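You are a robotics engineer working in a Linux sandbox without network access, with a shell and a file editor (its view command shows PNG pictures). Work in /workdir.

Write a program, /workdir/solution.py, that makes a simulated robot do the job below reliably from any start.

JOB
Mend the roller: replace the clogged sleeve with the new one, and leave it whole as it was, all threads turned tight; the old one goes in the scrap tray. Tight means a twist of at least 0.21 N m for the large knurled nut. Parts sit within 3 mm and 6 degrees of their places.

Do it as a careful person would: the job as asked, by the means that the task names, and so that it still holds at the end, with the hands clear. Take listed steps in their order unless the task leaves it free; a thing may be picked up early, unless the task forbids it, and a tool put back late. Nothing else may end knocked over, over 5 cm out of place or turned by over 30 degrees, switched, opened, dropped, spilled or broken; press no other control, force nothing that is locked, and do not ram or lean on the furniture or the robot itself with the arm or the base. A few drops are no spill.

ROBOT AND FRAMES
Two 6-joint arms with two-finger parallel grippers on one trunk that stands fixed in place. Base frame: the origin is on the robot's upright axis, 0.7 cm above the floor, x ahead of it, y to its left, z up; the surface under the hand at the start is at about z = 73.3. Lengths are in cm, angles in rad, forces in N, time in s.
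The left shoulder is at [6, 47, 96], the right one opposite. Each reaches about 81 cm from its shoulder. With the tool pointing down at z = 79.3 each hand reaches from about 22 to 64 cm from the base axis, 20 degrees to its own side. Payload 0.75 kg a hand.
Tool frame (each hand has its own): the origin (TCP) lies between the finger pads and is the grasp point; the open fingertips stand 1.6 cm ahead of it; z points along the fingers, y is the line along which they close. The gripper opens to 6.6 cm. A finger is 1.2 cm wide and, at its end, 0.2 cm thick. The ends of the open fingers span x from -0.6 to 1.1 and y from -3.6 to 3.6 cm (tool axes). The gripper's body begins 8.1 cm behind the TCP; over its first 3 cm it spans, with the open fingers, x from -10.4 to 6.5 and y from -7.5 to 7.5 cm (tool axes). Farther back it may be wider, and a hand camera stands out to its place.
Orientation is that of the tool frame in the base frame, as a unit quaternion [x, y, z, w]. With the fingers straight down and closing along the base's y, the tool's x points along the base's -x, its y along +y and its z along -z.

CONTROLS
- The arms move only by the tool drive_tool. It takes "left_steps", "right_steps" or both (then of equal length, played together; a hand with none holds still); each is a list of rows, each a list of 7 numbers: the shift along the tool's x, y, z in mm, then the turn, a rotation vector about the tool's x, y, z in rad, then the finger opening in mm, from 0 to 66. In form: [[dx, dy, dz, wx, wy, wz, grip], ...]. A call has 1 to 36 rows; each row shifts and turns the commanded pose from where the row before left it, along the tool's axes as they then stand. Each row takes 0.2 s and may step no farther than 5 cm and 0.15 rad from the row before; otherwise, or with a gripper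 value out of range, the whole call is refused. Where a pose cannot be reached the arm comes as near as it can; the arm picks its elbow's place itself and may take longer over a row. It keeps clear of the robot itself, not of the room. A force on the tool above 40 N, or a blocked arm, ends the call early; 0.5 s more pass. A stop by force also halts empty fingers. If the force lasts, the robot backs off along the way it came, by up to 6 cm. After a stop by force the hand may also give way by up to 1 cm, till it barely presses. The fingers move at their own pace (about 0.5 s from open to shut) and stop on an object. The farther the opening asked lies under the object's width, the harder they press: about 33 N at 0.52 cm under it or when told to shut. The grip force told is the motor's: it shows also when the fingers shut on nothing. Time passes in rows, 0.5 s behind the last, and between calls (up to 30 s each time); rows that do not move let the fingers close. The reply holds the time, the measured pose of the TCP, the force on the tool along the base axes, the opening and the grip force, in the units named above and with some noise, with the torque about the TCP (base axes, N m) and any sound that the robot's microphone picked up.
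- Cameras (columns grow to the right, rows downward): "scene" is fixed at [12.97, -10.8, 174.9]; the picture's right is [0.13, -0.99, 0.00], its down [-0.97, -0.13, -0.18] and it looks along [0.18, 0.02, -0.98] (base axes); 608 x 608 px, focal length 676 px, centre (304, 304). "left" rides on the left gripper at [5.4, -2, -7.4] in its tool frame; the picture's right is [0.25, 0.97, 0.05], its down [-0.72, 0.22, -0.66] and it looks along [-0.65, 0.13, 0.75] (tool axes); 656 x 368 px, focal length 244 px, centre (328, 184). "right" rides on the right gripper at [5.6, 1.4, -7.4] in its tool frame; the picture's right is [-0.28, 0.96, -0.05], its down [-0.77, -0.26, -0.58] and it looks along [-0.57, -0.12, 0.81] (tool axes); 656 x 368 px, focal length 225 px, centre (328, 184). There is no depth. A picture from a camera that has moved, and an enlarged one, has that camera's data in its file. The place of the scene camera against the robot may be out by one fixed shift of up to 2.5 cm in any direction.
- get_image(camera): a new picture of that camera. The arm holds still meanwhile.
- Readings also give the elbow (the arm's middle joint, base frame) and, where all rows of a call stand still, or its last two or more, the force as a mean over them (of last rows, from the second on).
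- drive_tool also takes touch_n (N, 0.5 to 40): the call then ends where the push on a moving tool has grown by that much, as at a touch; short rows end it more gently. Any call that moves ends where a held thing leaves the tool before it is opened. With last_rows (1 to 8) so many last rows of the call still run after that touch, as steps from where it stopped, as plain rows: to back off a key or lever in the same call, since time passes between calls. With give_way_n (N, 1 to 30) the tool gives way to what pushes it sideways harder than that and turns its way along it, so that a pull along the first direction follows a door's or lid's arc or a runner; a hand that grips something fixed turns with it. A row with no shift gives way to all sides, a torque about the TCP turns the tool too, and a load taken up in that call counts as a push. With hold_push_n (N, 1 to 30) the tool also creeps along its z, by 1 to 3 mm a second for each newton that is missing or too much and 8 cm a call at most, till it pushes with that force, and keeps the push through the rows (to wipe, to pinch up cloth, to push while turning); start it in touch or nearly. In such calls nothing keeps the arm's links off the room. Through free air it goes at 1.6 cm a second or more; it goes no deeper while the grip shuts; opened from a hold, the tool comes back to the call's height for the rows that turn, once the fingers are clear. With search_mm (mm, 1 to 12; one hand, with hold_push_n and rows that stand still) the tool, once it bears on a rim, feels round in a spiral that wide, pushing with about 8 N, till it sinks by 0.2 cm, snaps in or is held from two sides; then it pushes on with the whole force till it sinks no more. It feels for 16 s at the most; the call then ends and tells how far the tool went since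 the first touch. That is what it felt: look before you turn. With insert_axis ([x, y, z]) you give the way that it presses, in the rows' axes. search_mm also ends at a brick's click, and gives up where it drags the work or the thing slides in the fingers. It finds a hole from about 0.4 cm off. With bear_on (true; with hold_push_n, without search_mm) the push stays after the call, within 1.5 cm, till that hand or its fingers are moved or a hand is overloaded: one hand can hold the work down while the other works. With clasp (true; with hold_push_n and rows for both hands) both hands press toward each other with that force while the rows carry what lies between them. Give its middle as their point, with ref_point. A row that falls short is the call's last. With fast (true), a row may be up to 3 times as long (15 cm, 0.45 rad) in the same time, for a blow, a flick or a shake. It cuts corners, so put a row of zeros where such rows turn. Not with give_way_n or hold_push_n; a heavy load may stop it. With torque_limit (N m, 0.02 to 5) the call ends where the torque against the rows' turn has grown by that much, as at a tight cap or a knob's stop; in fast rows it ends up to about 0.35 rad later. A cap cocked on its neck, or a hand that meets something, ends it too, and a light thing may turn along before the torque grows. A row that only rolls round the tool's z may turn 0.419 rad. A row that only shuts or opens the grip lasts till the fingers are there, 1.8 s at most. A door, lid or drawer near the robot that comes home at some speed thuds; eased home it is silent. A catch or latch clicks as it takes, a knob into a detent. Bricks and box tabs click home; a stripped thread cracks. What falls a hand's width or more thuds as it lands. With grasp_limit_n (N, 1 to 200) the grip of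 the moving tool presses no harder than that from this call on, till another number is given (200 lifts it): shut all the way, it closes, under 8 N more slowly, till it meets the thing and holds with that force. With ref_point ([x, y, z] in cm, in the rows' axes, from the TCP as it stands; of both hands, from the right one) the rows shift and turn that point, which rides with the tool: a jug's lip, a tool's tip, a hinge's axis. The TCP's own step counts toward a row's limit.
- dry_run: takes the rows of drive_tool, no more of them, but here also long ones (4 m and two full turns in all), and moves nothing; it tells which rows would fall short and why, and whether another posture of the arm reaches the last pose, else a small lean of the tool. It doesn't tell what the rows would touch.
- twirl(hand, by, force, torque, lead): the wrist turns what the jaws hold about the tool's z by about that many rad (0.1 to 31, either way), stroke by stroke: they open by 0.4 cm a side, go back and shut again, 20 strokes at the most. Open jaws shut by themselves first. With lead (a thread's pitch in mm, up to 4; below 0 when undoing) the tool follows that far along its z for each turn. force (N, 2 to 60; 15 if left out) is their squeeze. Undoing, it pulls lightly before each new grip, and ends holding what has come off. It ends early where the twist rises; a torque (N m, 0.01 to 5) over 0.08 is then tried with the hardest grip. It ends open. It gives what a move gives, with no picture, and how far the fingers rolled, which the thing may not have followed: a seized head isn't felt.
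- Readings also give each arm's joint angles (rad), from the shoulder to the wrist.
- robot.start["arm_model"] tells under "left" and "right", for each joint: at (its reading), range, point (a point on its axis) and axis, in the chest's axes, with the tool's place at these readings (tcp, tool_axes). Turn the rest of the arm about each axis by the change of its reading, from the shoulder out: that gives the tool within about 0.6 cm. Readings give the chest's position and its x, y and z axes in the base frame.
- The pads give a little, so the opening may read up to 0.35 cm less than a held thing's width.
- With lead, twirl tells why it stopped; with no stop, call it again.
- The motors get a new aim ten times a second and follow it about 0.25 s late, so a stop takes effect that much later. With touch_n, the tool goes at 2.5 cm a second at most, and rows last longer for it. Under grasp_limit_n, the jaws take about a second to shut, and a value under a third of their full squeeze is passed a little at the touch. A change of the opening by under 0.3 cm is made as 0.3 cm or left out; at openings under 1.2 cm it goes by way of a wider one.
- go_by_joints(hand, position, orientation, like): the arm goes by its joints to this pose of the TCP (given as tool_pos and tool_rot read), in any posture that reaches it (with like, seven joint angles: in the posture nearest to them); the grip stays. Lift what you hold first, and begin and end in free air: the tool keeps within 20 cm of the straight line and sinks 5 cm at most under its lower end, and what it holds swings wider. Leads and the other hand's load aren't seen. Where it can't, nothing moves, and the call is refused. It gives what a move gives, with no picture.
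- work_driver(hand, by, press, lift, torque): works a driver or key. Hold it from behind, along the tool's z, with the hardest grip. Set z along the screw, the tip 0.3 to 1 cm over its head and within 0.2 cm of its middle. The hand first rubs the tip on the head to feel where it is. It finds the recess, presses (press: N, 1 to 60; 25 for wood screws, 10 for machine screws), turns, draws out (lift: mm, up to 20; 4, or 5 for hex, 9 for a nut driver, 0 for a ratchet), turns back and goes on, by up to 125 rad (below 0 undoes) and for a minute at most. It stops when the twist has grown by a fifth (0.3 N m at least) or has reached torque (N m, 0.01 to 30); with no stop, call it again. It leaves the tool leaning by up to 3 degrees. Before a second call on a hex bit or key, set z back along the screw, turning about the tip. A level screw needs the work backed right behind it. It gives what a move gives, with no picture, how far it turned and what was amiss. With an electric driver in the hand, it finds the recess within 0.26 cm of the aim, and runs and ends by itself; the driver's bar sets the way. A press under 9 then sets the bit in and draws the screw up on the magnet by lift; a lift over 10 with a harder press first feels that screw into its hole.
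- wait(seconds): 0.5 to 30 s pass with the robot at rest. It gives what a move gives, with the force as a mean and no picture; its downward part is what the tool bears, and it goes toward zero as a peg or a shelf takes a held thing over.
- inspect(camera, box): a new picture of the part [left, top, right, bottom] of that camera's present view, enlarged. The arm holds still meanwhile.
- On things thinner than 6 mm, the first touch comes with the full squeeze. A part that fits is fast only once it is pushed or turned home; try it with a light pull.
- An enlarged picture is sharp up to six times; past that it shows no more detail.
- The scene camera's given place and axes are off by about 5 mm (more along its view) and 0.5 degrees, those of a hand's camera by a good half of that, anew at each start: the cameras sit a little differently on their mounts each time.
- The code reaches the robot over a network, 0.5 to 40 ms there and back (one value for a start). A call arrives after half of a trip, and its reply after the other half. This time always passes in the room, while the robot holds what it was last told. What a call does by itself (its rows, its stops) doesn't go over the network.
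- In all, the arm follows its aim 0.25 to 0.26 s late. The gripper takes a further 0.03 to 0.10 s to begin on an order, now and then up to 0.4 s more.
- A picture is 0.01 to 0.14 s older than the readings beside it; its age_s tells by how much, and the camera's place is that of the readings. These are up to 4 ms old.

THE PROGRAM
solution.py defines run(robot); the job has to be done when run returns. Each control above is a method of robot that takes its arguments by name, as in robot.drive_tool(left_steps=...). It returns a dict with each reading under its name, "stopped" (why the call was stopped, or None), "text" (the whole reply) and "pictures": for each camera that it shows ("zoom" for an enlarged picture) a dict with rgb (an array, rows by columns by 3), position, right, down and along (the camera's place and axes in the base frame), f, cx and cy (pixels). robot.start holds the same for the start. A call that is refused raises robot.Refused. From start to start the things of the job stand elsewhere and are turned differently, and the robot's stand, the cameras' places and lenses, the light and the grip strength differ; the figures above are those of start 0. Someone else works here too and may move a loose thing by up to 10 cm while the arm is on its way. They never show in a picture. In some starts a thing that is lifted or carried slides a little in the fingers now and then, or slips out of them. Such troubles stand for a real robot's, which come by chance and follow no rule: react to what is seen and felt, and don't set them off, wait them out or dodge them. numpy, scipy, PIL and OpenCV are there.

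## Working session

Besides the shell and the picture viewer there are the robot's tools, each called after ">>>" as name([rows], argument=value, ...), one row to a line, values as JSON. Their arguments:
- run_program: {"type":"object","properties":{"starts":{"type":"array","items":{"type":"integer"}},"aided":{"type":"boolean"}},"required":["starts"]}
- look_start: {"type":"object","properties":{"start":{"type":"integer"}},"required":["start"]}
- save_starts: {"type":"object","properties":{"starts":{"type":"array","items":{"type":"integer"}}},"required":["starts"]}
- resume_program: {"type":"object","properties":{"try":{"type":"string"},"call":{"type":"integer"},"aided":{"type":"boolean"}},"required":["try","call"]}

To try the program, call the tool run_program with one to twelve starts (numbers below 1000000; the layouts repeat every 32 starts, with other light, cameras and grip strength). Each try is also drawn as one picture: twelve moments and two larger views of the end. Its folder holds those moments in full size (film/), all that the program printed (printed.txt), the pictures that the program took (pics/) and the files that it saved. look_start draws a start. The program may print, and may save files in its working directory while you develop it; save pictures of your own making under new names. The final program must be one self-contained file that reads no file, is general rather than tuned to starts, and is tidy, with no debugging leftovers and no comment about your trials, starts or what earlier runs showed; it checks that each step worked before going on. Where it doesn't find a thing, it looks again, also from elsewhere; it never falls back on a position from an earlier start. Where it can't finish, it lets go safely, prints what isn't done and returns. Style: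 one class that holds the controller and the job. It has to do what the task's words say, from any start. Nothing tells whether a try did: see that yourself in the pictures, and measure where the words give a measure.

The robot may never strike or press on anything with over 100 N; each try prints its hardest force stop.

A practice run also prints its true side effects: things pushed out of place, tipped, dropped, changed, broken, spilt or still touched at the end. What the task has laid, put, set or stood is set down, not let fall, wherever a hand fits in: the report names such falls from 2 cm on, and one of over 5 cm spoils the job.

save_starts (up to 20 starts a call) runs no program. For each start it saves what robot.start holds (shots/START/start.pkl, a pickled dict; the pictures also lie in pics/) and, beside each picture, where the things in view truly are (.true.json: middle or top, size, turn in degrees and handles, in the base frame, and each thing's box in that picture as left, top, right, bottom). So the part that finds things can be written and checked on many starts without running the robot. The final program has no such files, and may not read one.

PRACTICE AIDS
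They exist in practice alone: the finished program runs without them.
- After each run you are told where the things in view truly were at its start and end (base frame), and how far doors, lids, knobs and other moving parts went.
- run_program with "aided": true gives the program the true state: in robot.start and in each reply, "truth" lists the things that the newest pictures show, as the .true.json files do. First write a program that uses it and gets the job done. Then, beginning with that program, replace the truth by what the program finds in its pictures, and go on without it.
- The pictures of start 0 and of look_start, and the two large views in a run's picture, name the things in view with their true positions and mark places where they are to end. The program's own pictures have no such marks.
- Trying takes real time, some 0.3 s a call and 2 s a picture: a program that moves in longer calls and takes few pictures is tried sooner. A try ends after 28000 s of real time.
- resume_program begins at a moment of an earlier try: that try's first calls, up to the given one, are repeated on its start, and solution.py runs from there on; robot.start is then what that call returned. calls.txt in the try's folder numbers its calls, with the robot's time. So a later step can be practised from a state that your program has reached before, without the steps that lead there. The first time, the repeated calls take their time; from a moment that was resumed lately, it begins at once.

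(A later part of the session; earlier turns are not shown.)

```bash
cd /workdir && ls runs | tail -20 && wc -l src/*.py && cat src/60_job.py
```

```text
021_start0
021_start1
022_start12
022_start15
022_start16
022_start24
022_start26
022_start29
022_start4
022_start9
023_start0
023_start12
023_start16
024_start0
024_start34
024_start38
024_start61
025_start0
025_start15
025_start4
  105 src/00_head.py
   69 src/05_shapes.py
   99 src/10_arm.py
   90 src/20_move.py
   90 src/25_plan.py
   70 src/30_camera.py
   83 src/35_edges.py
  129 src/40_survey.py
  112 src/45_find.py
  239 src/60_job.py
 1086 total
    # ------------------------------------------------------------------ handling parts

    def use(self, arm):
        """Only one arm is over the board at a time."""
        if self.active and self.active is not arm:
            self.travel(self.active, self.rest_pose(self.active))
        self.active = arm

    def approach(self, arm, part, hold, rise):
        """Bring the open fingers in front of a part and look at it. Returns the tool's axes."""
        self.use(arm)
        self.open_fingers(arm, 6.6)
        _, position, axes = self.stance(arm, part, hold, part.foot, rise, part.axes)
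        self.travel(arm, self.inverse(arm, position - self.stand_off(part) * axes[:, 2], axes))
        self.observe(arm, part)
        return axes

    def pick_up(self, part, *ends):
        """Take a part off the axle or the board, with a grip that also suits the other places given."""
        mounted = part.name in self.stack
        rise = self.seat(part.name)[1] if mounted else 4.0
        arm, hold = self.choose_grip(part, [(part.foot, rise, part.axes), *ends])
        axes = self.approach(arm, part, hold, rise)
        self.settle(arm, part.foot - axes @ hold[0] - (self.stand_off(part) - 2) * axes[:, 2], axes, 0.15)
        self.observe(arm, part)
        position = part.foot - axes @ hold[0]
        arm.opening = 10 * self.gape(part)
        self.settle(arm, position + 0.6 * UP, axes)
        self.press(arm, position, axes, 5)
        self.shut_fingers(arm, part)
        arm.load, arm.hold = part, ((part.foot - self.pose(arm)[0]) @ axes * [1, 0, 1], hold[1])
        if mounted:
            if self.press(arm, position + 1.5 * UP, axes, 35 if part.name == "cap" else 15) > 0.4:
                raise RuntimeError(f"the {part.name} does not come off")
            self.press(arm, position + rise * UP, axes, 10, step=0.3 + rise / 12)
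            self.stack.pop()
        else:
            self.steer(arm, position + rise * UP, axes, step=0.7)
        self.check_hold(arm)
        return arm

    def hover(self, arm, foot, rise):
        """Carry the load to a height over a place, and see how it sits then."""
        _, position, axes = self.stance(arm, arm.load, arm.hold, foot, rise)
        self.travel(arm, self.inverse(arm, position + rise * UP, axes))
        return self.check_hold(arm)

    def upright(self, arm, foot):
        """The tool's pose that holds the load upright with its foot at a place."""
        axes = Rotation.align_vectors(UP, arm.load.axes[:, 2])[0].as_matrix() @ self.pose(arm)[1]
        return foot - axes @ arm.hold[0], axes

    def let_go(self, arm):
        part = arm.load
        self.open_fingers(arm, self.gape(part))
        part.axes = np.eye(3)
        position, axes = self.pose(arm)
        self.steer(arm, position - self.stand_off(part) * axes[:, 2], axes, step=0.7)

    def set_down(self, arm, foot):
        self.hover(arm, foot, 4.5)
        position, axes = self.upright(arm, foot)
        self.settle(arm, position + 1.2 * UP, axes, 0.2)
        if abs(self.press(arm, position - 1.5 * UP, axes, 7.5) - 1.5) > 1.2:
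            raise RuntimeError(f"there is no level place under the {arm.load.name}")
        self.let_go(arm)

    # ------------------------------------------------------------------ the nut

    def nut_pose(self, arm, roll):
        """The tool around the nut, as upright as the arm's reach allows."""
        nut = self.things["nut"]
        for lean in np.arange(0, 0.25, 0.01):
            hold = self.hold_of(nut, lean, roll, 0.0)
            axes = about(2, self.heading(arm, nut.foot)) @ hold[1].T
            position = nut.foot - axes @ hold[0]
            if length(position - arm.tool * axes[:, 2] - arm.shoulder) < REACH:
                break
        return position, axes

    def roll(self, arm, angle, **options):
        """Turn the tool about its own axis."""
        position, axes = arm.sent
        angles = np.linspace(0, angle, 2 + int(abs(angle) / 0.145))[1:]
        return self.play(arm, [(position, axes @ spin) for spin in about(2, angles)], **options)

    def reach_nut(self):
        nut = self.things["nut"]
        arm = min(self.arms, key=lambda each: length(nut.foot - each.shoulder))
        self.approach(arm, nut, self.hold_of(nut, 0.3), 0)
        self.settle(arm, *self.nut_pose(arm, 0), 0.3)
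        return arm, nut

    def grip_nut(self, arm, roll, force):
        nut = self.things["nut"]
        self.roll(arm, roll - arm.q[5])
        self.observe(arm, nut)
        self.settle(arm, *self.nut_pose(arm, self.true_angles(arm, arm.q)[5]), 0.06)
        self.shut_fingers(arm, nut, force)

    def leave_nut(self, arm):
        nut = self.things["nut"]
        self.open_fingers(arm, self.gape(nut))
        self.roll(arm, -arm.q[5])
        _, position, axes = self.stance(arm, nut, self.hold_of(nut, 0.3), nut.foot, 0)
        self.steer(arm, position - self.stand_off(nut) * axes[:, 2], axes)

    def unscrew(self):
        arm, nut = self.reach_nut()
        for stroke in range(20):
            self.grip_nut(arm, 2.6, 12 if stroke % 8 else 200)
            self.roll(arm, -5.2)
            position, axes = self.pose(arm)
            if self.press(arm, position + 0.6 * UP, axes, 5) < 0.2:
                self.press(arm, position, axes, 2.5)
                self.nut = "free"
                break
            self.open_fingers(arm, self.gape(nut))
        self.leave_nut(arm)
        if self.nut != "free":
            raise RuntimeError("the nut does not come off its thread")

    def twist_home(self, arm):
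        """Turn the nut on in small steps with the hardest grip. Returns whether it is tight."""
        self.roll(arm, -1.8 - arm.q[5])
        idle = []
        for _ in range(4):
            self.roll(arm, 0.1)
            idle.append(arm.torque[2])
        self.grip_nut(arm, -1.3, 200)
        for _ in range(36):
            self.roll(arm, 0.1)
            if arm.torque[2] - np.median(idle) > 0.3:
                return True
        return False

    def screw_on(self):
        arm, nut = self.reach_nut()
        for _ in range(20):
            self.grip_nut(arm, -2.6, 12)
            near = nut.foot[2] - self.seat("nut")[0][2] < 0.08
            if not near:
                near = self.roll(arm, 5.2, torque_limit=0.1)["stopped"]
            self.open_fingers(arm, self.gape(nut))
            if near and self.twist_home(arm):
                self.nut = "tight"
                break
            self.open_fingers(arm, self.gape(nut))
        self.leave_nut(arm)
        if self.nut != "tight":
            raise RuntimeError("the nut does not turn tight")

    # ------------------------------------------------------------------ the job

    def look_over(self):
        views = self.survey()
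        self.calibrate(views)
        self.board = self.table + BOARD_THICKNESS
        self.find_frame(views)
        self.board = self.things["plate"].foot[2]
        self.find_part(views, "new sleeve")
        self.find_tray(views)
        self.find_spots(views)

    def measure_roller(self):
        """Find the roller's size by close looks from three sides."""
        cap = self.things["cap"]
        arm, hold = self.choose_grip(cap, [(cap.foot, 0)])
        self.approach(arm, cap, hold, 0)
        views = []
        for angle in (-2.1, 4.2, -2.1):
            self.roll(arm, angle)
            views.append(self.snap(arm, self.things["bush"].foot, 5))
        self.track(views, self.frame(), shift=0.3, scale=0.02)
        self.fit(views, [self.things["nut"]], (0.4, 0.2), shift=0.2 * UP)
        self.fit(views, self.frame(), (0.2, 0.15), shift=0.1, scale=0.01)
        self.things["new sleeve"].size = cap.size

    def take_off(self, name):
        arm = self.pick_up(self.things[name])
        self.set_down(arm, self.choose_spot(arm, self.things["plate"].foot))

    def scrap(self):
        sleeve, foot = self.things["old sleeve"], self.things["tray"].foot + 0.45 * UP
        arm = self.pick_up(sleeve, (foot, 4.5))
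        self.set_down(arm, foot)
        self.scrapped = True

    def put_on(self, name):
        part = self.things[name]
        arm = self.pick_up(part, self.seat(name))
        seat, rise = self.seat(name)
        self.hover(arm, seat, rise + 1.5)
        sleeve = "sleeve" in name
        pitch = 0.3 if sleeve else 0.15
        for offset in [0, *(pitch * about(2, np.arange(6) * np.pi / 3)[..., 0])]:
            self.settle(arm, *self.upright(arm, seat + rise * UP), 0.3)
            view = self.check_hold(arm)
            self.track([view], self.frame(), shift=0.4)
            seat, rise = self.seat(name)
            position, axes = self.upright(arm, seat + offset)
            self.settle(arm, position + (rise - 0.7) * UP, axes, 0.06)
            left = self.press(arm, position - 0.5 * UP, axes, 32 if name == "cap" else 7.5) - 0.5
            if left < (1.5 if name == "nut" else 0.4):
                break
            self.press(arm, position + rise * UP, axes, 15, step=0.3 + rise / 12)
        else:
            raise RuntimeError(f"the {name} does not go on")
        self.let_go(arm)
        part.foot = seat + left * UP * (name == "nut")
        self.stack.append(name)
        self.open_fingers(arm, 6.6)
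        self.observe(arm, part)

    def next_step(self):
        """Do the next thing that is left to do. Returns whether there was any."""
        order = ["new sleeve", "disc", "bush", "nut", "cap"]
        top = self.stack[-1] if self.stack else None
        if not self.scrapped:
            if top == "nut" and self.nut != "free":
                self.unscrew()
            elif top in order:
                self.take_off(top)
            else:
                self.scrap()
        elif top == "nut" and self.nut != "tight":
            self.screw_on()
        elif self.stack != order:
            self.put_on(order[len(self.stack)])
        else:
            return False
        return True

    def mend(self):
        self.look_over()
        self.measure_roller()
        while self.next_step():
            pass
        self.use(None)
```

```bash
cd /workdir && cat dev/spy.py dev/jm.py dev/rec.py dev/build.sh; for s in 4 0; do echo == $s; tail -60 runs/025_start$s/out.txt; done
```

```text
import numpy as np,pickle,copy,types,os
def short(x):
    if isinstance(x,types.SimpleNamespace):return getattr(x,'name','view')
    if isinstance(x,np.ndarray):return str(x.round(2)) if x.ndim==1 and len(x)<7 else ''
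    if isinstance(x,(float,np.floating)):return '%.2f'%x
    if isinstance(x,(list,tuple)):return '('+' '.join(filter(None,map(short,x[:3])))+')'
    if isinstance(x,dict):return str(x.get('stopped') or '')
    return '' if x is None else str(x)
def install(G,r):
    C=G['RollerMender'];depth=[0];r.fits=[];r.states={}
    def wrap(n,head=False,extra=None):
        if not hasattr(C,n):return
        f=getattr(C,n)
        def g(m,*a,**k):
            i=len(r.log);A=' '.join(filter(None,map(short,a)));pad=' '*depth[0]
            if head:print(f'{pad}>{n} {A} #{i} t{r.t}')
            pre=extra and extra(m,*a,**k)
            depth[0]+=1
            try:o=f(m,*a,**k)
            except Exception as e:print(f'{pad}{n} RAISED {e}');raise
            finally:depth[0]-=1
            if not head:print(f'{pad}{n} {A} ={short(o)} #{i}+{len(r.log)-i}',pre() if pre else '')
            return o
        setattr(C,n,g)
    for n in 'look_over measure_roller take_off scrap put_on unscrew screw_on twist_home recover search check_roller'.split():wrap(n,True)
    def pos(m,arm,p,axes,*a,**k):return lambda:'e%s F%s w%.2f'%(((m.pose(arm)[0]-p)*10).round(1),arm.force.round(0),arm.width)
    wrap('settle',extra=pos);wrap('press',extra=pos)
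    wrap('shut_fingers',extra=lambda m,arm,*a:lambda:'w%.2f %.0fN'%(arm.width,arm.squeeze))
    wrap('roll',extra=lambda m,arm,*a,**k:lambda:'q%.2f T%.2f w%.2f'%(arm.q[5],arm.torque[2],arm.width))
    def hold(m,arm,*a,**k):
        h=arm.hold;return lambda:'d%s tilt%s'%(((arm.hold[0]-h[0])*10).round(1),np.degrees(G['turn_vector'](arm.hold[1]@h[1].T)).round(1))
    wrap('check_hold',extra=hold)
    def acc(m,merit,bodies,*a,**k):
        b=bodies[0];o=m.things.get(b.name);s='d%s'%((b.foot-o.foot)*10).round(1) if o else str(b.foot)
        return lambda:s+' s%.3f'%b.size[2]
    wrap('accept',extra=acc)
    for n in 'choose_grip choose_spot'.split():wrap(n)
    f=C.fit
    def fit(m,views,bodies,*a,**k):
        o=f(m,views,bodies,*a,**k)
        if len(views)<8:r.fits.append(dict(views=[getattr(v,'i',0) for v in views],bodies=[copy.copy(b) for b in bodies],things={n:copy.copy(b) for n,b in m.things.items()},merit=o))
        return o
    C.fit=fit
    sn=C.snap
    def snap(m,*a,**k):
        v=sn(m,*a,**k);v.i=len(r.log)-1;r.cal=(m.table,[(x.flaws,x.camera_shift,x.camera_turn) for x in m.arms]);r.states[v.i]=dict(things={n:copy.copy(b) for n,b in m.things.items()},stack=list(m.stack),board=m.board,load=v.arm.load and v.arm.load.name);return v
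    C.snap=snap
def job(r):
    import spy
    spy.install(globals(),r)
    m=RollerMender(r);m.mend();print('DONE',r.t);print('DONE',file=r.so)
import sys,pickle,time,traceback,numpy as np
np.set_printoptions(precision=2,suppress=True,linewidth=200)
class Rec:
    """wraps the robot, logs calls"""
    def __init__(s,robot):
        s._r=robot;s.start=robot.start;s.Refused=robot.Refused;s.log=[('start',{},robot.start)];s.truth={};s.note(robot.start)
    def note(s,d):
        if 't' in d:s.t=d['t']
        for t in d.get('truth') or []:
            n=t['name']
            if n=='blue end disc' and t['tilt']<20 and 78.5<t['centre'][2]<82.5: n='lower disc'
            s.truth[n]=dict(t,at=len(s.log))
    def __getattr__(s,n):
        f=getattr(s._r,n)
        def g(**k):
            d=f(**k);s.log.append((n,k,d));s.note(d)
            ex=[l for l in d['text'].split('\n') if not l.startswith(('t:','left_','right_','chest','stops so far')) and 'joints allow' not in l]
            if ex and n not in('get_image','inspect'):print('      !',len(s.log)-1,d.get('t'),' | '.join(ex)[:260])
            return d
        return g
    def save(s):
        out=[]
        for i,(n,k,d) in enumerate(s.log):
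            d=dict(d)
            if i and d.get('pictures'): d['pictures']={c:{a:b for a,b in p.items() if a!='rgb'} for c,p in d['pictures'].items()}
            out.append((n,k,d))
        pickle.dump(out,open('log.pkl','wb'))
        if 'cal' in vars(s):pickle.dump(s.cal,open('cal.pkl','wb'));pickle.dump((s.fits,s.states),open('fits.pkl','wb'))
def harness(robot,job):
    so=sys.stdout;sys.stdout=open('out.txt','w',buffering=1);r=Rec(robot);r.so=so;t=time.time()
    try: job(r)
    except Exception: traceback.print_exc(file=sys.stdout);print('CRASH',file=so)
    finally: print('real %.0f s cpu %.0f'%(time.time()-t,time.process_time()));r.save();sys.stdout=so
def load(run):
    import glob,cv2
    d=glob.glob(f'/workdir/runs/{run}')[0]
    L=pickle.load(open(d+'/log.pkl','rb'))
    F=sorted([f for f in glob.glob(d+'/pics/*.png') if not f.split('/')[-1].startswith('000')],key=lambda f:int(f.split('/')[-1].split('_')[0]))
    P=[p for n,k,r in L[1:] for p in (r.get('pictures') or {}).values()]
    for p,f in zip(P[::-1],F[::-1]): p['rgb']=cv2.imread(f)[...,::-1].copy();p['file']=f
    return L
cd /workdir; cat src/*.py > solution.py
if [ -n "$1" ]; then printf "\nimport sys;sys.path.insert(0,'/workdir/dev')\nfrom rec import *\ndef run(robot): harness(robot,job)\n" >> solution.py; cat $1 >> solution.py; fi
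== 4
 accept 0.27 (axle lower disc plate) 0.10 =True #135+0 d[-0.4 -0.7  0.3] s0.986
 settle right [40.22 -9.64 93.82] 0.30 = #135+1 e[-1.  -1.5 -0.7] F[-11.  -9.  -2.] w6.56
 roll right 2.65 = #136+1 q2.59 T0.11 w6.56
 accept 0.29 (axle lower disc plate) 0.10 =True #139+0 d[-1.5  0.2  0.9] s0.986
 settle right [40.07 -9.62 93.88] 0.06 = #139+6 e[1.  0.  0.1] F[ 1.  1. -1.] w6.56
 shut_fingers right nut 200 = #145+2 w2.72 33N
 roll right -5.20 = #147+1 q-2.61 T-0.16 w2.72
 press right [40.19 -9.65 94.59] 5 =0.58 #148+3 e[-0.9 -0.3 -5.8] F[  1.   3. -12.] w2.72
 roll right 5.21 = #153+1 q2.59 T0.16 w4.52
 accept 0.28 (axle lower disc plate) 0.10 =True #156+0 d[-0.6 -0.2  0.7] s0.986
 settle right [40.01 -9.64 93.98] 0.06 = #156+1 e[-0.6  0.1  0.1] F[-2. -2.  1.] w4.52
 shut_fingers right nut 12 = #157+2 w2.80 10N
 roll right -5.20 = #159+1 q-2.60 T-0.13 w2.80
 press right [40.07 -9.68 94.62] 5 =0.31 #160+7 e[-0.9 -0.2 -3.1] F[ -3.  -3. -14.] w2.76
 roll right 5.20 = #169+1 q2.58 T0.17 w4.56
 accept 0.24 (axle lower disc plate) 0.10 =True #172+0 d[-0.1  0.   1.2] s0.986
 settle right [39.99 -9.64 94.11] 0.06 = #172+3 e[-0.5 -0.1 -0. ] F[10. 10. -0.] w4.56
 shut_fingers right nut 12 = #175+2 w2.80 10N
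 roll right -5.20 = #177+1 q-2.61 T-0.16 w2.80
 press right [40.   -9.76 94.83] 5 =0.51 #178+3 e[-0.5  0.3 -5.1] F[ -4.  -4. -14.] w2.80
 roll right 5.21 = #183+1 q2.59 T0.13 w4.56
 accept 0.24 (axle lower disc plate) 0.10 =True #186+0 d[-0.3 -0.2  0.8] s0.986
 settle right [39.96 -9.66 94.17] 0.06 = #186+3 e[-0.1 -0.7  0.3] F[-4. -4. -4.] w4.56
 shut_fingers right nut 12 = #189+2 w2.80 9N
 roll right -5.20 = #191+1 q-2.60 T-0.16 w2.80
 press right [40.02 -9.72 94.96] 5 =0.03 #192+5 e[-0.5 -0.2 -0.3] F[ -9.  -8. -14.] w2.80
 press right [40.02 -9.72 94.36] 2.50 =0.26 #197+6 e[0.4 0.2 2.6] F[-0.  0. 11.] w2.80
 roll right 2.60 = #205+1 q-0.01 T0.13 w4.56
>take_off nut #207 t302.7
 choose_grip nut (([39.96 -9.66 91.99] 4.45)) =(right ([0.45 0.   2.18])) #207+0 
 accept 0.23 (axle lower disc plate) 0.10 =True #213+0 d[1.  0.2 0.1] s0.986
 settle right [39.62 -9.71 95.98] 0.15 = #213+2 e[ 0.4 -0.1  1.5] F[ 1.  0. -6.] w6.56
 accept 0.19 (axle lower disc plate) 0.10 =True #217+0 d[-0.4  0.1  0.1] s0.986
 settle right [39.58 -9.7  94.8 ] = #217+2 e[-0.5 -0.2 -0.9] F[-5. -4. -2.] w4.56
 press right [39.58 -9.7  94.2 ] 5 =0.03 #219+1 e[ 0.1 -0.1  0.3] F[-2. -2.  2.] w4.56
 shut_fingers right nut = #220+2 w2.76 33N
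 press right [39.58 -9.7  95.7 ] 15 =0.97 #222+13 e[-3.3  2.5 -9.7] F[  7.  10. -20.] w2.76
take_off RAISED the nut does not come off
Traceback (most recent call last):
  File "/workdir/dev/rec.py", line 31, in harness
    try: job(r)
         ~~~^^^
  File "solution.py", line 1094, in job
    m=RollerMender(r);m.mend();print('DONE',r.t);print('DONE',file=r.so)
                      ~~~~~~^^
  File "solution.py", line 1084, in mend
    while self.next_step():
          ~~~~~~~~~~~~~~^^
  File "solution.py", line 1070, in next_step
    self.take_off(top)
    ~~~~~~~~~~~~~^^^^^
  File "/workdir/dev/spy.py", line 19, in g
    try:o=f(m,*a,**k)
          ~^^^^^^^^^^
  File "solution.py", line 1027, in take_off
    arm = self.pick_up(self.things[name])
  File "solution.py", line 881, in pick_up
    raise RuntimeError(f"the {part.name} does not come off")
RuntimeError: the nut does not come off
real 447 s cpu 37
== 0
 check_hold right =view #116+2 d[-0.2 -0.   0.2] tilt[ 0.  -0.2 -0.1]
 settle right [25.66 -2.33 77.35] 0.20 = #118+1 e[1.7 0.5 1.8] F[-1.  1.  4.] w1.62
      ! 129 169.8 right hand out of reach, approached as far as the arm can: row 1 (row 1: the arm would meet the robot's body; short by 0.4 cm and 0.017 rad)
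      ! 130 170.6 right hand out of reach, approached as far as the arm can: row 1 (row 1: the arm would meet the robot's body; short by 0.4 cm and 0.0 rad)
 press right [25.66 -2.33 74.65] 7.50 =1.61 #119+12 e[-0.6 -0.2 16.1] F[-2. -4.  9.] w1.62
>unscrew  #134 t174.3
 accept 0.17 (axle lower disc plate) 0.10 =True #140+0 d[1.8 0.6 0.3] s0.975
 settle right [38.27 -2.72 92.93] 0.30 = #140+1 e[-2.5 -0.5 -2.5] F[-13. -15.  -3.] w6.59
 roll right 2.52 = #141+1 q2.59 T0.09 w6.59
 accept 0.21 (axle lower disc plate) 0.10 =True #144+0 d[-0.4  0.8  0.6] s0.975
 settle right [38.23 -2.63 93.08] 0.06 = #144+2 e[ 0.  -0.4 -1. ] F[-1. -1. -4.] w6.59
 shut_fingers right nut 200 = #146+2 w2.77 33N
 roll right -5.20 = #148+1 q-2.61 T-0.13 w2.74
 press right [38.42 -2.65 93.71] 5 =0.57 #149+3 e[-1.  -0.1 -5.7] F[ 5.  6. -6.] w2.74
 roll right 5.21 = #154+1 q2.59 T0.13 w4.54
 accept 0.22 (axle lower disc plate) 0.10 =True #157+0 d[-1.  -0.7  0.9] s0.975
 settle right [38.13 -2.7  93.16] 0.06 = #157+6 e[ 0.4  0.  -1. ] F[-4. -6. -4.] w4.54
 shut_fingers right nut 12 = #163+2 w2.77 9N
 roll right -5.20 = #165+1 q-2.60 T-0.15 w2.77
 press right [38.32 -2.7  93.96] 5 =0.21 #166+7 e[-0.7 -0.2 -2.1] F[ 9. 12. -7.] w2.77
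 roll right 5.20 = #175+1 q2.59 T0.07 w4.57
 accept 0.19 (axle lower disc plate) 0.10 =True #178+0 d[-0.1  0.1  0.8] s0.975
 settle right [38.12 -2.69 93.25] 0.06 = #178+7 e[-0.2 -0.4 -0.2] F[13. 18.  2.] w4.57
 shut_fingers right nut 12 = #185+2 w2.77 10N
 roll right -5.20 = #187+1 q-2.60 T-0.14 w2.77
 press right [38.09 -2.84 93.98] 5 =0.00 #188+7 e[-1.  -0.5 -0. ] F[-12. -15. -12.] w2.77
 press right [38.09 -2.84 93.38] 2.50 =0.59 #195+2 e[-1.  -0.6  5.9] F[-10. -15.   2.] w2.77
 roll right 2.59 = #199+1 q-0.01 T0.12 w4.57
>take_off nut #201 t277.9
 choose_grip nut (([38.12 -2.69 91.08] 4.42)) =(right ([0.59 0.   2.16])) #201+0 
 accept 0.16 (axle lower disc plate) 0.10 =True #207+0 d[ 0.3 -1.3 -1. ] s0.975
 settle right [38.26 -2.67 94.97] 0.15 = #207+3 e[-0.3 -1.5 -1.3] F[-3. -3. -3.] w6.59
 accept 0.16 (axle lower disc plate) 0.10 =True #212+0 d[-0.5 -0.5 -1.6] s0.975
 settle right [38.32 -2.58 93.96] = #212+1 e[ 0.3  0.3 -0.2] F[3. 0. 4.] w4.57
 press right [38.32 -2.58 93.36] 5 =0.10 #213+2 e[ 0.  -0.2  1. ] F[4. 7. 2.] w4.57
 shut_fingers right nut = #215+2 w2.77 33N
 press right [38.32 -2.58 94.86] 15 =1.39 #217+7 e[ -0.1   0.2 -13.9] F[  4.   6. -20.] w2.74
take_off RAISED the nut does not come off
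Traceback (most recent call last):
  File "/workdir/dev/rec.py", line 31, in harness
    try: job(r)
         ~~~^^^
  File "solution.py", line 1094, in job
    m=RollerMender(r);m.mend();print('DONE',r.t);print('DONE',file=r.so)
                      ~~~~~~^^
  File "solution.py", line 1084, in mend
    while self.next_step():
          ~~~~~~~~~~~~~~^^
  File "solution.py", line 1070, in next_step
    self.take_off(top)
    ~~~~~~~~~~~~~^^^^^
  File "/workdir/dev/spy.py", line 19, in g
    try:o=f(m,*a,**k)
          ~^^^^^^^^^^
  File "solution.py", line 1027, in take_off
    arm = self.pick_up(self.things[name])
  File "solution.py", line 881, in pick_up
    raise RuntimeError(f"the {part.name} does not come off")
RuntimeError: the nut does not come off
real 377 s cpu 36
```

```bash
cd /workdir && cat src/00_head.py src/05_shapes.py src/10_arm.py src/20_move.py
```

```text
"""Replace the clogged sleeve of a paint roller with the new one. Lengths in cm, angles in rad."""
from copy import copy
from itertools import combinations, product
from types import SimpleNamespace

import cv2
import numpy as np
from scipy.linalg import block_diag
from scipy.optimize import least_squares
from scipy.spatial.transform import Rotation

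UP = np.array([0.0, 0.0, 1.0])
JOINTS = [0, 1, 3, 4, 5, 6]
# One finger in tool axes, y counted from its pad: the three edges of its outline, and its hull.
FINGER_EDGES = np.array([[[1.98, 2.433, -3.5], [0.958, 0.164, 1.6]], [[0.9, 0, 1.575], [0, 0, 1.555]],
                         [[-0.069, 0.024, 1.6], [-1.5, 0.388, -3.0]]])
FINGER = np.vstack([*FINGER_EDGES, [[-2.8, 0.7, -6.8], [2.6, 0.7, -6.5], [-1.9, 4.3, -7.2], [2.7, 4.3, -6.3]]])
FINGERTIPS = np.array([0.45, 0.0, 1.6])
# Balls that cover a finger and the rest of the hand: x, y, z in tool axes, radius.
FINGER_BALLS = np.array([[0.45, 0.1, 1.0, 0.05], [0.4, 0.6, 0, 0.7], [0.35, 1.2, -1.6, 1.4], [0.2, 1.9, -3.8, 2.2],
                         [0, 2.3, -6.3, 2.9]])
HAND_BALLS = np.array([[0, 5, -10.3, 3.3], [0, -5, -10.3, 3.3], [0, 0, -11, 3.3], [4.7, 1, -8.5, 2.5],
                       [4.7, -1, -8.5, 2.5], [3.5, 0, -11, 3.3], [-4.5, 0, -11, 3.3], [-8, 0, -10.8, 3.7],
                       [-8.5, 0, -13, 3.7], [0, 0, -15, 4.8], [0, 0, -20, 4.8]])
# Joints, from the waist out: stiffness in N cm per rad, and how far the command leads going down and going up.
STIFFNESS = np.array([4300, 26500, 22700, 7800, 3700, 1040])
FRICTION = np.array([[-5, -30, -14, -2, -2, -7], [4, -7, -4, 3, 4, 3]]) * 1e-3
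REACH = 59.3
BOARD_THICKNESS = 0.9
# Round things at their usual size: profile as (radius, height), radius of the bore, height of the seat.
TUBE = [(2.55, 0), (2.7, 0.15), (2.7, 9.85), (2.55, 10)]
ROUND = {
    "axle": ([(0.4, 0), (0.4, 14.2), (0.3, 14.3)], 0, 6.2),
    "lower disc": ([(2.2, 0), (2.2, 1), (1.8, 1), (1.8, 1.8), (1.5, 2.2)], 0, 4.0),
    "old sleeve": (TUBE, 1.9, 5.0),
    "new sleeve": (TUBE, 1.9, 5.0),
    "disc": ([(1.5, 0), (1.8, 0.4), (1.8, 1.2), (2.2, 1.2), (2.2, 2.2)], 0.46, 13.8),
    "bush": ([(1.1, 0), (1.1, 1.2)], 0.46, 16.0),
    "nut": ([(0.8, 0), (0.8, 0.8), (1.5, 0.8), (1.5, 2)], 0.4, 17.2),
    "cap": ([(0.9, 0), (0.9, 1.5), (0.55, 1.9)], 0, 19.6)}
# Oblong things as rectangles: both ends along their x, half width, height.
FLAT = {"plate": (-3.4, 19.4, 4.5, 0.7), "tray": (-7.5, 7.5, 5.8, 2.3)}
# Room that they take up, as boxes: middle, half size.
BOXES = {"plate": [((8, 0, 0.4), (11.5, 4.5, 0.4)), ((12.3, 0, 5.8), (8, 1.8, 5.8))], "tray": [((0, 0, 1.2), (7.5, 5.8, 1.2))]}
# Where a part is gripped: height on the part, and how far that lies ahead of the TCP.
GRIPS = {"cap": (0.95, 1.0), "nut": (1.4, 0.8), "bush": (0.7, 1.1), "disc": (1.75, 1.2), "old sleeve": (7.3, 0.6),
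         "new sleeve": (7.3, 0.6)}
# Hues as log(red / green) and log(blue / green).
HUES = {"old sleeve": (0.68, -0.42), "new sleeve": (0.23, -1.05), "disc": (-0.45, 0.45), "nut": (0.4, -0.85),
        "bush": (0.05, -0.1), "cap": (0.0, 0.0), "tray": (0.0, 0.0)}
MAP_CORNER, MAP_SHAPE, MAP_CELL = np.array([12.0, -57.0]), (440, 760), 0.15


def turn(vector):
    return Rotation.from_rotvec(vector).as_matrix()


def turn_vector(matrix):
    return Rotation.from_matrix(matrix).as_rotvec()


def about(axis, angle):
    """Rotation matrices about one coordinate axis, for one angle or many."""
    i, j = (axis + 1) % 3, (axis + 2) % 3
    matrix = np.zeros(np.shape(angle) + (3, 3))
    matrix[..., axis, axis] = 1
    matrix[..., i, i] = matrix[..., j, j] = np.cos(angle)
    matrix[..., j, i] = np.sin(angle)
    matrix[..., i, j] = -matrix[..., j, i]
    return matrix


def attitude(heading, lean=0.0, roll=0.0):
    """Tool axes with the fingers pointing down and swung out by lean toward heading."""
    return about(2, heading) @ about(1, np.pi - np.asarray(lean)) @ about(2, roll)


def length(vector):
    return np.linalg.norm(vector, axis=-1)


def unit(vector):
    return vector / np.maximum(length(vector), 1e-9)[..., None]


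def wrap(angle):
    return (angle + np.pi) % (2 * np.pi) - np.pi


def project(view, points):
    local = (points - view.place) @ view.axes
    return view.centre + view.focal * local[..., :2] / np.maximum(local[..., 2:], 1e-3)


def rays(view, pixels):
    flat = (pixels - view.centre) / view.focal
    return np.concatenate([flat, np.ones_like(flat[..., :1])], -1) @ view.axes.T


def ground(view, pixels, height):
    """Where the pixels' rays meet a level plane."""
    ray = rays(view, pixels)
    return view.place + ray * ((height - view.place[2]) / np.minimum(ray[..., 2], -1e-3))[..., None]


def make_body(name, foot, scale=1.0, axes=None):
    """A thing's pose and shape: a profile turned about its z axis, or straight edges."""
    body = SimpleNamespace(name=name, foot=np.array(foot, float), size=np.full(3, scale), profile=None,
                           axes=np.eye(3) if axes is None else axes)
    if name in ROUND:
        body.profile, body.bore = np.array(ROUND[name][0], float), ROUND[name][1]
    elif name in FLAT:
        back, front, side, z = FLAT[name]
        corners = np.array([[back, -side, z], [front, -side, z], [front, side, z], [back, side, z]])
        body.edges = np.stack([corners, np.roll(corners, 1, 0)], 1)
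    return body


def extent(body):
    """Radius and height of a round body."""
    return body.size[2] * (np.zeros(2) if body.profile is None else body.profile.max(0))


def middle(body):
    return body.foot + body.axes[:, 2] * extent(body)[1] / 2


def distance(body, points):
    """How far the points lie outside a body."""
    local = (points - body.foot) @ body.axes / body.size
    if body.profile is None:
        gaps = [np.abs(local - centre) - half for centre, half in BOXES[body.name]]
    else:
        radius, height = body.profile.max(0)
        gaps = [np.stack([length(local[..., :2]) - radius, np.abs(local[..., 2] - height / 2) - height / 2], -1)]
    return np.min([length(gap.clip(0)) + gap.max(-1).clip(None, 0) for gap in gaps], 0)


def outline(body, eye):
    """Points and tangents of a body's edges and of its silhouette as seen from the eye."""
    points, tangents = [], []
    if body.profile is None:
        edges = body.edges
    else:
        edges, eye = [], (eye - body.foot) @ body.axes / body.size
        for radius, height in [*body.profile, *((body.bore, end) for end in body.profile[[0, -1], 1] if body.bore)]:
            ring = about(2, np.linspace(0, 2 * np.pi, int(16 + 16 * radius), endpoint=False))
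            points.append(radius * ring[..., 0] + height * UP)
            tangents.append(ring[..., 1])
        for (radius, height), (next_radius, next_height) in zip(body.profile, body.profile[1:]):
            at_eye = radius + (next_radius - radius) * (eye[2] - height) / max(next_height - height, 1e-3)
            if next_height - height > 0.3 and abs(at_eye) < length(eye[:2]):
                grazing = np.arctan2(eye[1], eye[0]) + np.array([-1, 1]) * np.arccos(at_eye / length(eye[:2]))
                edges += [(radius * way + height * UP, next_radius * way + next_height * UP)
                          for way in about(2, grazing)[..., 0]]
    for first, last in edges:
        points.append(np.linspace(first, last, int(min(9 + 3 * length(last - first), 36)))[2:-2])
        tangents.append(np.tile(unit(last - first), (len(points[-1]), 1)))
    return body.foot + (np.vstack(points) * body.size) @ body.axes.T, np.vstack(tangents) @ body.axes.T


def hides(body, points, eye):
    """Which of the points a round body hides from the eye."""
    points, eye = ((each - body.foot) @ body.axes / body.size for each in (points, eye))
    radius, height = body.profile.max(0)
    ways = unit(eye - points)
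    nearest = np.sum((height / 2 * UP - points) * ways, 1)
    steps = (nearest[:, None] + np.hypot(radius, height / 2) * np.linspace(-1, 1, 31)).clip(0.12, None)
    probes = points[:, None] + steps[..., None] * ways[:, None]
    off_axis = np.hypot(probes[..., 0], probes[..., 1])
    wall = np.interp(probes[..., 2], body.profile[:, 1], body.profile[:, 0], left=0, right=0)
    return np.any((off_axis > body.bore) & (off_axis < wall - 0.01) & (steps < length(eye - points)[:, None]), 1)


class RollerMender:
    """Controller of both arms and the repair job."""

    def __init__(self, robot):
        self.robot = robot
        self.arms = [self.make_arm(name) for name in ("left", "right")]
        self.read(robot.start)
        self.random = np.random.default_rng(0)
        self.table = 73.8
        self.board = self.table + BOARD_THICKNESS
        self.things, self.spots = {}, []
        self.stack = ["old sleeve", "disc", "bush", "nut", "cap"]
        self.nut = "tight"
        self.scrapped = False
        self.active = None

    # ------------------------------------------------------------------ kinematics

    def make_arm(self, name):
        model = self.robot.start["arm_model"][name]
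        point = np.array(model["point"])
        hand = np.sign(model["axis"][0][2])
        upper = point[3] - point[1]
        outward = np.cross(model["axis"][1], UP)
        arm = SimpleNamespace(
            name=name, sign=np.array([hand, 1, 1, hand, 1, hand]), side=-hand,
            shoulder=point[1] + self.robot.start["chest position"],
            upper=length(upper), fore=length(point[5] - point[3]), tool=length(model["tcp"] - point[5]),
            crook=np.arctan2(upper @ outward, upper[2]) - model["at"][1],
            limits=np.array(model["range"])[JOINTS], flaws=np.zeros((3, 6)), camera_shift=np.zeros(3),
            camera_turn=np.zeros(3), friction=FRICTION.copy(), opening=66.0, load=None, hold=None)
        axes = Rotation.from_quat(self.robot.start[name + "_tool_rot"]).as_matrix()
        place, camera = self.camera_pose(self.robot.start["pictures"][name])
        arm.mount = axes.T @ (place - self.robot.start[name + "_tool_pos"]), axes.T @ camera
        return arm

    @staticmethod
    def forward(arm, q):
        """TCP position and tool axes for joint angles (one set or many)."""
        waist = about(2, q[..., 0])
        fore = waist @ about(1, q[..., 1] + q[..., 2])
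        axes = fore @ about(2, q[..., 3]) @ about(1, q[..., 4]) @ about(2, q[..., 5])
        upper = waist @ about(1, q[..., 1] + arm.crook)
        return arm.shoulder + arm.upper * upper[..., 2] + arm.fore * fore[..., 2] + arm.tool * axes[..., 2], axes

    @staticmethod
    def inverse(arm, position, axes):
        """Joint angles with the elbow up; a pose out of reach gives a straight elbow."""
        wrist = position - arm.tool * axes[..., 2] - arm.shoulder
        waist = np.arctan2(wrist[..., 1], wrist[..., 0])
        cosine = (length(wrist) ** 2 - arm.upper ** 2 - arm.fore ** 2) / (2 * arm.upper * arm.fore)
        bend = np.arccos(np.clip(cosine, -1, 1))
        rise = np.arctan2(length(wrist[..., :2]), wrist[..., 2])
        rise -= np.arctan2(arm.fore * np.sin(bend), arm.upper + arm.fore * np.cos(bend))
        rest = about(1, -rise - bend) @ about(2, -waist) @ axes
        twist = wrap(2 * np.arctan2(rest[..., 1, 2], rest[..., 0, 2])) / 2
        rest = about(2, -twist) @ rest
        return np.stack([waist, rise - arm.crook, bend + arm.crook, twist,
                         np.arctan2(rest[..., 0, 2], rest[..., 2, 2]),
                         np.arctan2(rest[..., 1, 0], rest[..., 1, 1])], -1)

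    @staticmethod
    def heading(arm, point):
        return np.arctan2(point[..., 1] - arm.shoulder[1], point[..., 0] - arm.shoulder[0])

    def levers(self, arm, q):
        """How the TCP moves for a turn of each joint."""
        near = self.forward(arm, q[..., None, :] + 1e-5 * np.eye(7, 6))[0]
        return (near[..., :6, :] - near[..., 6:, :]) / 1e-5

    def true_angles(self, arm, q):
        """The motors' readings corrected by each joint's offset, gain and sag."""
        middle = [-0.9 * arm.side, 0.2, 1.4, 0, 1.3, 0]
        return q + arm.flaws[0] + arm.flaws[1] * (q - middle) - arm.flaws[2] * self.levers(arm, q)[..., 2]

    def motor_angles(self, arm, q):
        motors = q
        for _ in range(3):
            motors = motors + q - self.true_angles(arm, motors)
        return motors

    def pose(self, arm):
        return self.forward(arm, self.true_angles(arm, arm.q))

    def read(self, reply):
        for arm in self.arms:
            q = np.array(reply[arm.name + "_joint angles"])[JOINTS] * arm.sign
            levers = self.levers(arm, q)
            miss = reply[arm.name + "_tool_pos"] - self.forward(arm, q)[0]  # told more finely than the angles
            arm.q = q + levers @ np.linalg.solve(levers.T @ levers + 9 * np.eye(3), miss)
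            arm.force = np.array(reply[arm.name + "_wrist_force"])
            arm.torque = np.array(reply[arm.name + "_torque"])
            arm.width = reply[arm.name + "_gripper_width"]
            arm.squeeze = reply[arm.name + "_finger_force"]
            if arm.load:
                position, axes = self.pose(arm)
                arm.load.foot, arm.load.axes = position + axes @ arm.hold[0], axes @ arm.hold[1]
        return reply

    # ------------------------------------------------------------------ motion

    def after_move(self, arm, reply):
        """Take up a move's readings and make sure that the load is still there."""
        self.read(reply)
        if reply["stopped"]:
            arm.sent = self.forward(arm, arm.q)
        if arm.load and arm.width < 2 * extent(arm.load)[0] - 0.8:
            name, arm.load = arm.load.name, None
            raise RuntimeError(f"the {name} slipped out of the fingers")
        return reply

    def hop(self, arm, q):
        """Go to true joint angles by the joints."""
        motors = self.motor_angles(arm, q) + arm.friction.mean(0)
        arm.sent = position, axes = self.forward(arm, motors)
        reply = self.after_move(arm, self.robot.go_by_joints(
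            hand=arm.name, position=position.tolist(), orientation=Rotation.from_matrix(axes).as_quat().tolist(),
            like=np.insert(motors * arm.sign, 2, 0.0).tolist()))
        if reply["stopped"]:
            raise RuntimeError(f"the {arm.name} arm was stopped on its way")

    def play(self, arm, poses, **options):
        """Drive the commanded pose through the given ones."""
        for first in range(0, len(poses), 36):
            rows, (position, axes) = [], arm.sent
            for goal, goal_axes in poses[first:first + 36]:
                shift, spin = 10 * (goal - position) @ axes, turn_vector(axes.T @ goal_axes)
                shift = np.round(shift / max(1, length(shift) / 48), 1) * (length(shift) > 0.4)
                spin = np.round(spin / max(1, length(spin) / 0.147), 3)
                rows.append(np.r_[shift, spin, arm.opening].tolist())
                position, axes = position + axes @ shift / 10, axes @ turn(spin)
            arm.sent = position, axes
            reply = self.after_move(arm, self.robot.drive_tool(**{arm.name + "_steps": rows}, **options))
            if reply["stopped"]:
                break
        return reply

    def steer(self, arm, position, axes, push=0.0, step=1.5):
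        """Go straight to a pose, leading each joint by its friction and pushing up with the given force."""
        start, start_axes = self.pose(arm)
        spin = turn_vector(start_axes.T @ axes)
        shares = np.linspace(0, 1, 2 + int(max(length(position - start) / step, length(spin) / 0.1)))[:, None]
        q = self.motor_angles(arm, self.inverse(arm, start + shares * (position - start), start_axes @ turn(shares * spin)))
        ways = np.diff(q, axis=0) * (len(q) - 1)
        ways = np.sign(ways) * (np.abs(ways) > 1e-3)
        lead = arm.friction.mean(0) + ways * np.ptp(arm.friction, axis=0) / 2
        commands = q[1:] + lead + push * self.levers(arm, q[1:])[..., 2] / STIFFNESS
        self.play(arm, [self.forward(arm, command) for command in (*commands, commands[-1])])
        return ways[-1], commands[-1] - arm.q

    def settle(self, arm, position, axes, tolerance=0.1):
        """Reach a pose in free air closely, learning the joints' friction on the way."""
        for attempt in range(12):
            ways, lead = self.steer(arm, position, axes)
            arm.friction += 0.5 * (ways == [[-1], [1]]) * (lead - arm.friction)
            arm.friction = np.sort(arm.friction, 0).clip(FRICTION - 0.02, FRICTION + 0.02)
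            miss = length((self.pose(arm)[0] - position) * [1, 1, 0.5])
            if miss < tolerance * (1 + attempt / 6):
                break
        if miss > 0.6 + tolerance:
            raise RuntimeError(f"the {arm.name} hand is held up")

    def press(self, arm, position, axes, force, step=0.3):
        """Creep up or down to a pose, pushing with the given force at most. Returns how much is left."""
        height, push = self.pose(arm)[0][2], 0.0
        way = np.sign(position[2] - height)
        while (left := way * (position[2] - height)) > 0.1 and push <= force:
            self.steer(arm, position - way * max(left - step, 0) * UP, axes, way * push)
            before, height = height, self.pose(arm)[0][2]
            push = push + 2.5 if way * (height - before) < 0.07 else max(push - 2.5, 0)
        return left

    def open_fingers(self, arm, width):
        if arm.squeeze > 2:
            self.steer(arm, *self.pose(arm))
        arm.opening, arm.load = min(10 * width, 66.0), None
        self.play(arm, [arm.sent] * 2, grasp_limit_n=200)

    def shut_fingers(self, arm, part, force=200):
        """Close on a part and make sure that it is between the fingers."""
        arm.opening = 0.0
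        for _ in range(6):
            before = arm.width
            self.play(arm, [arm.sent], grasp_limit_n=force)
            if arm.squeeze > 3 and before - arm.width < 0.1:
                break
        if not -0.6 < arm.width - 2 * extent(part)[0] < 0.4:
            raise RuntimeError(f"the fingers missed the {part.name}")
```

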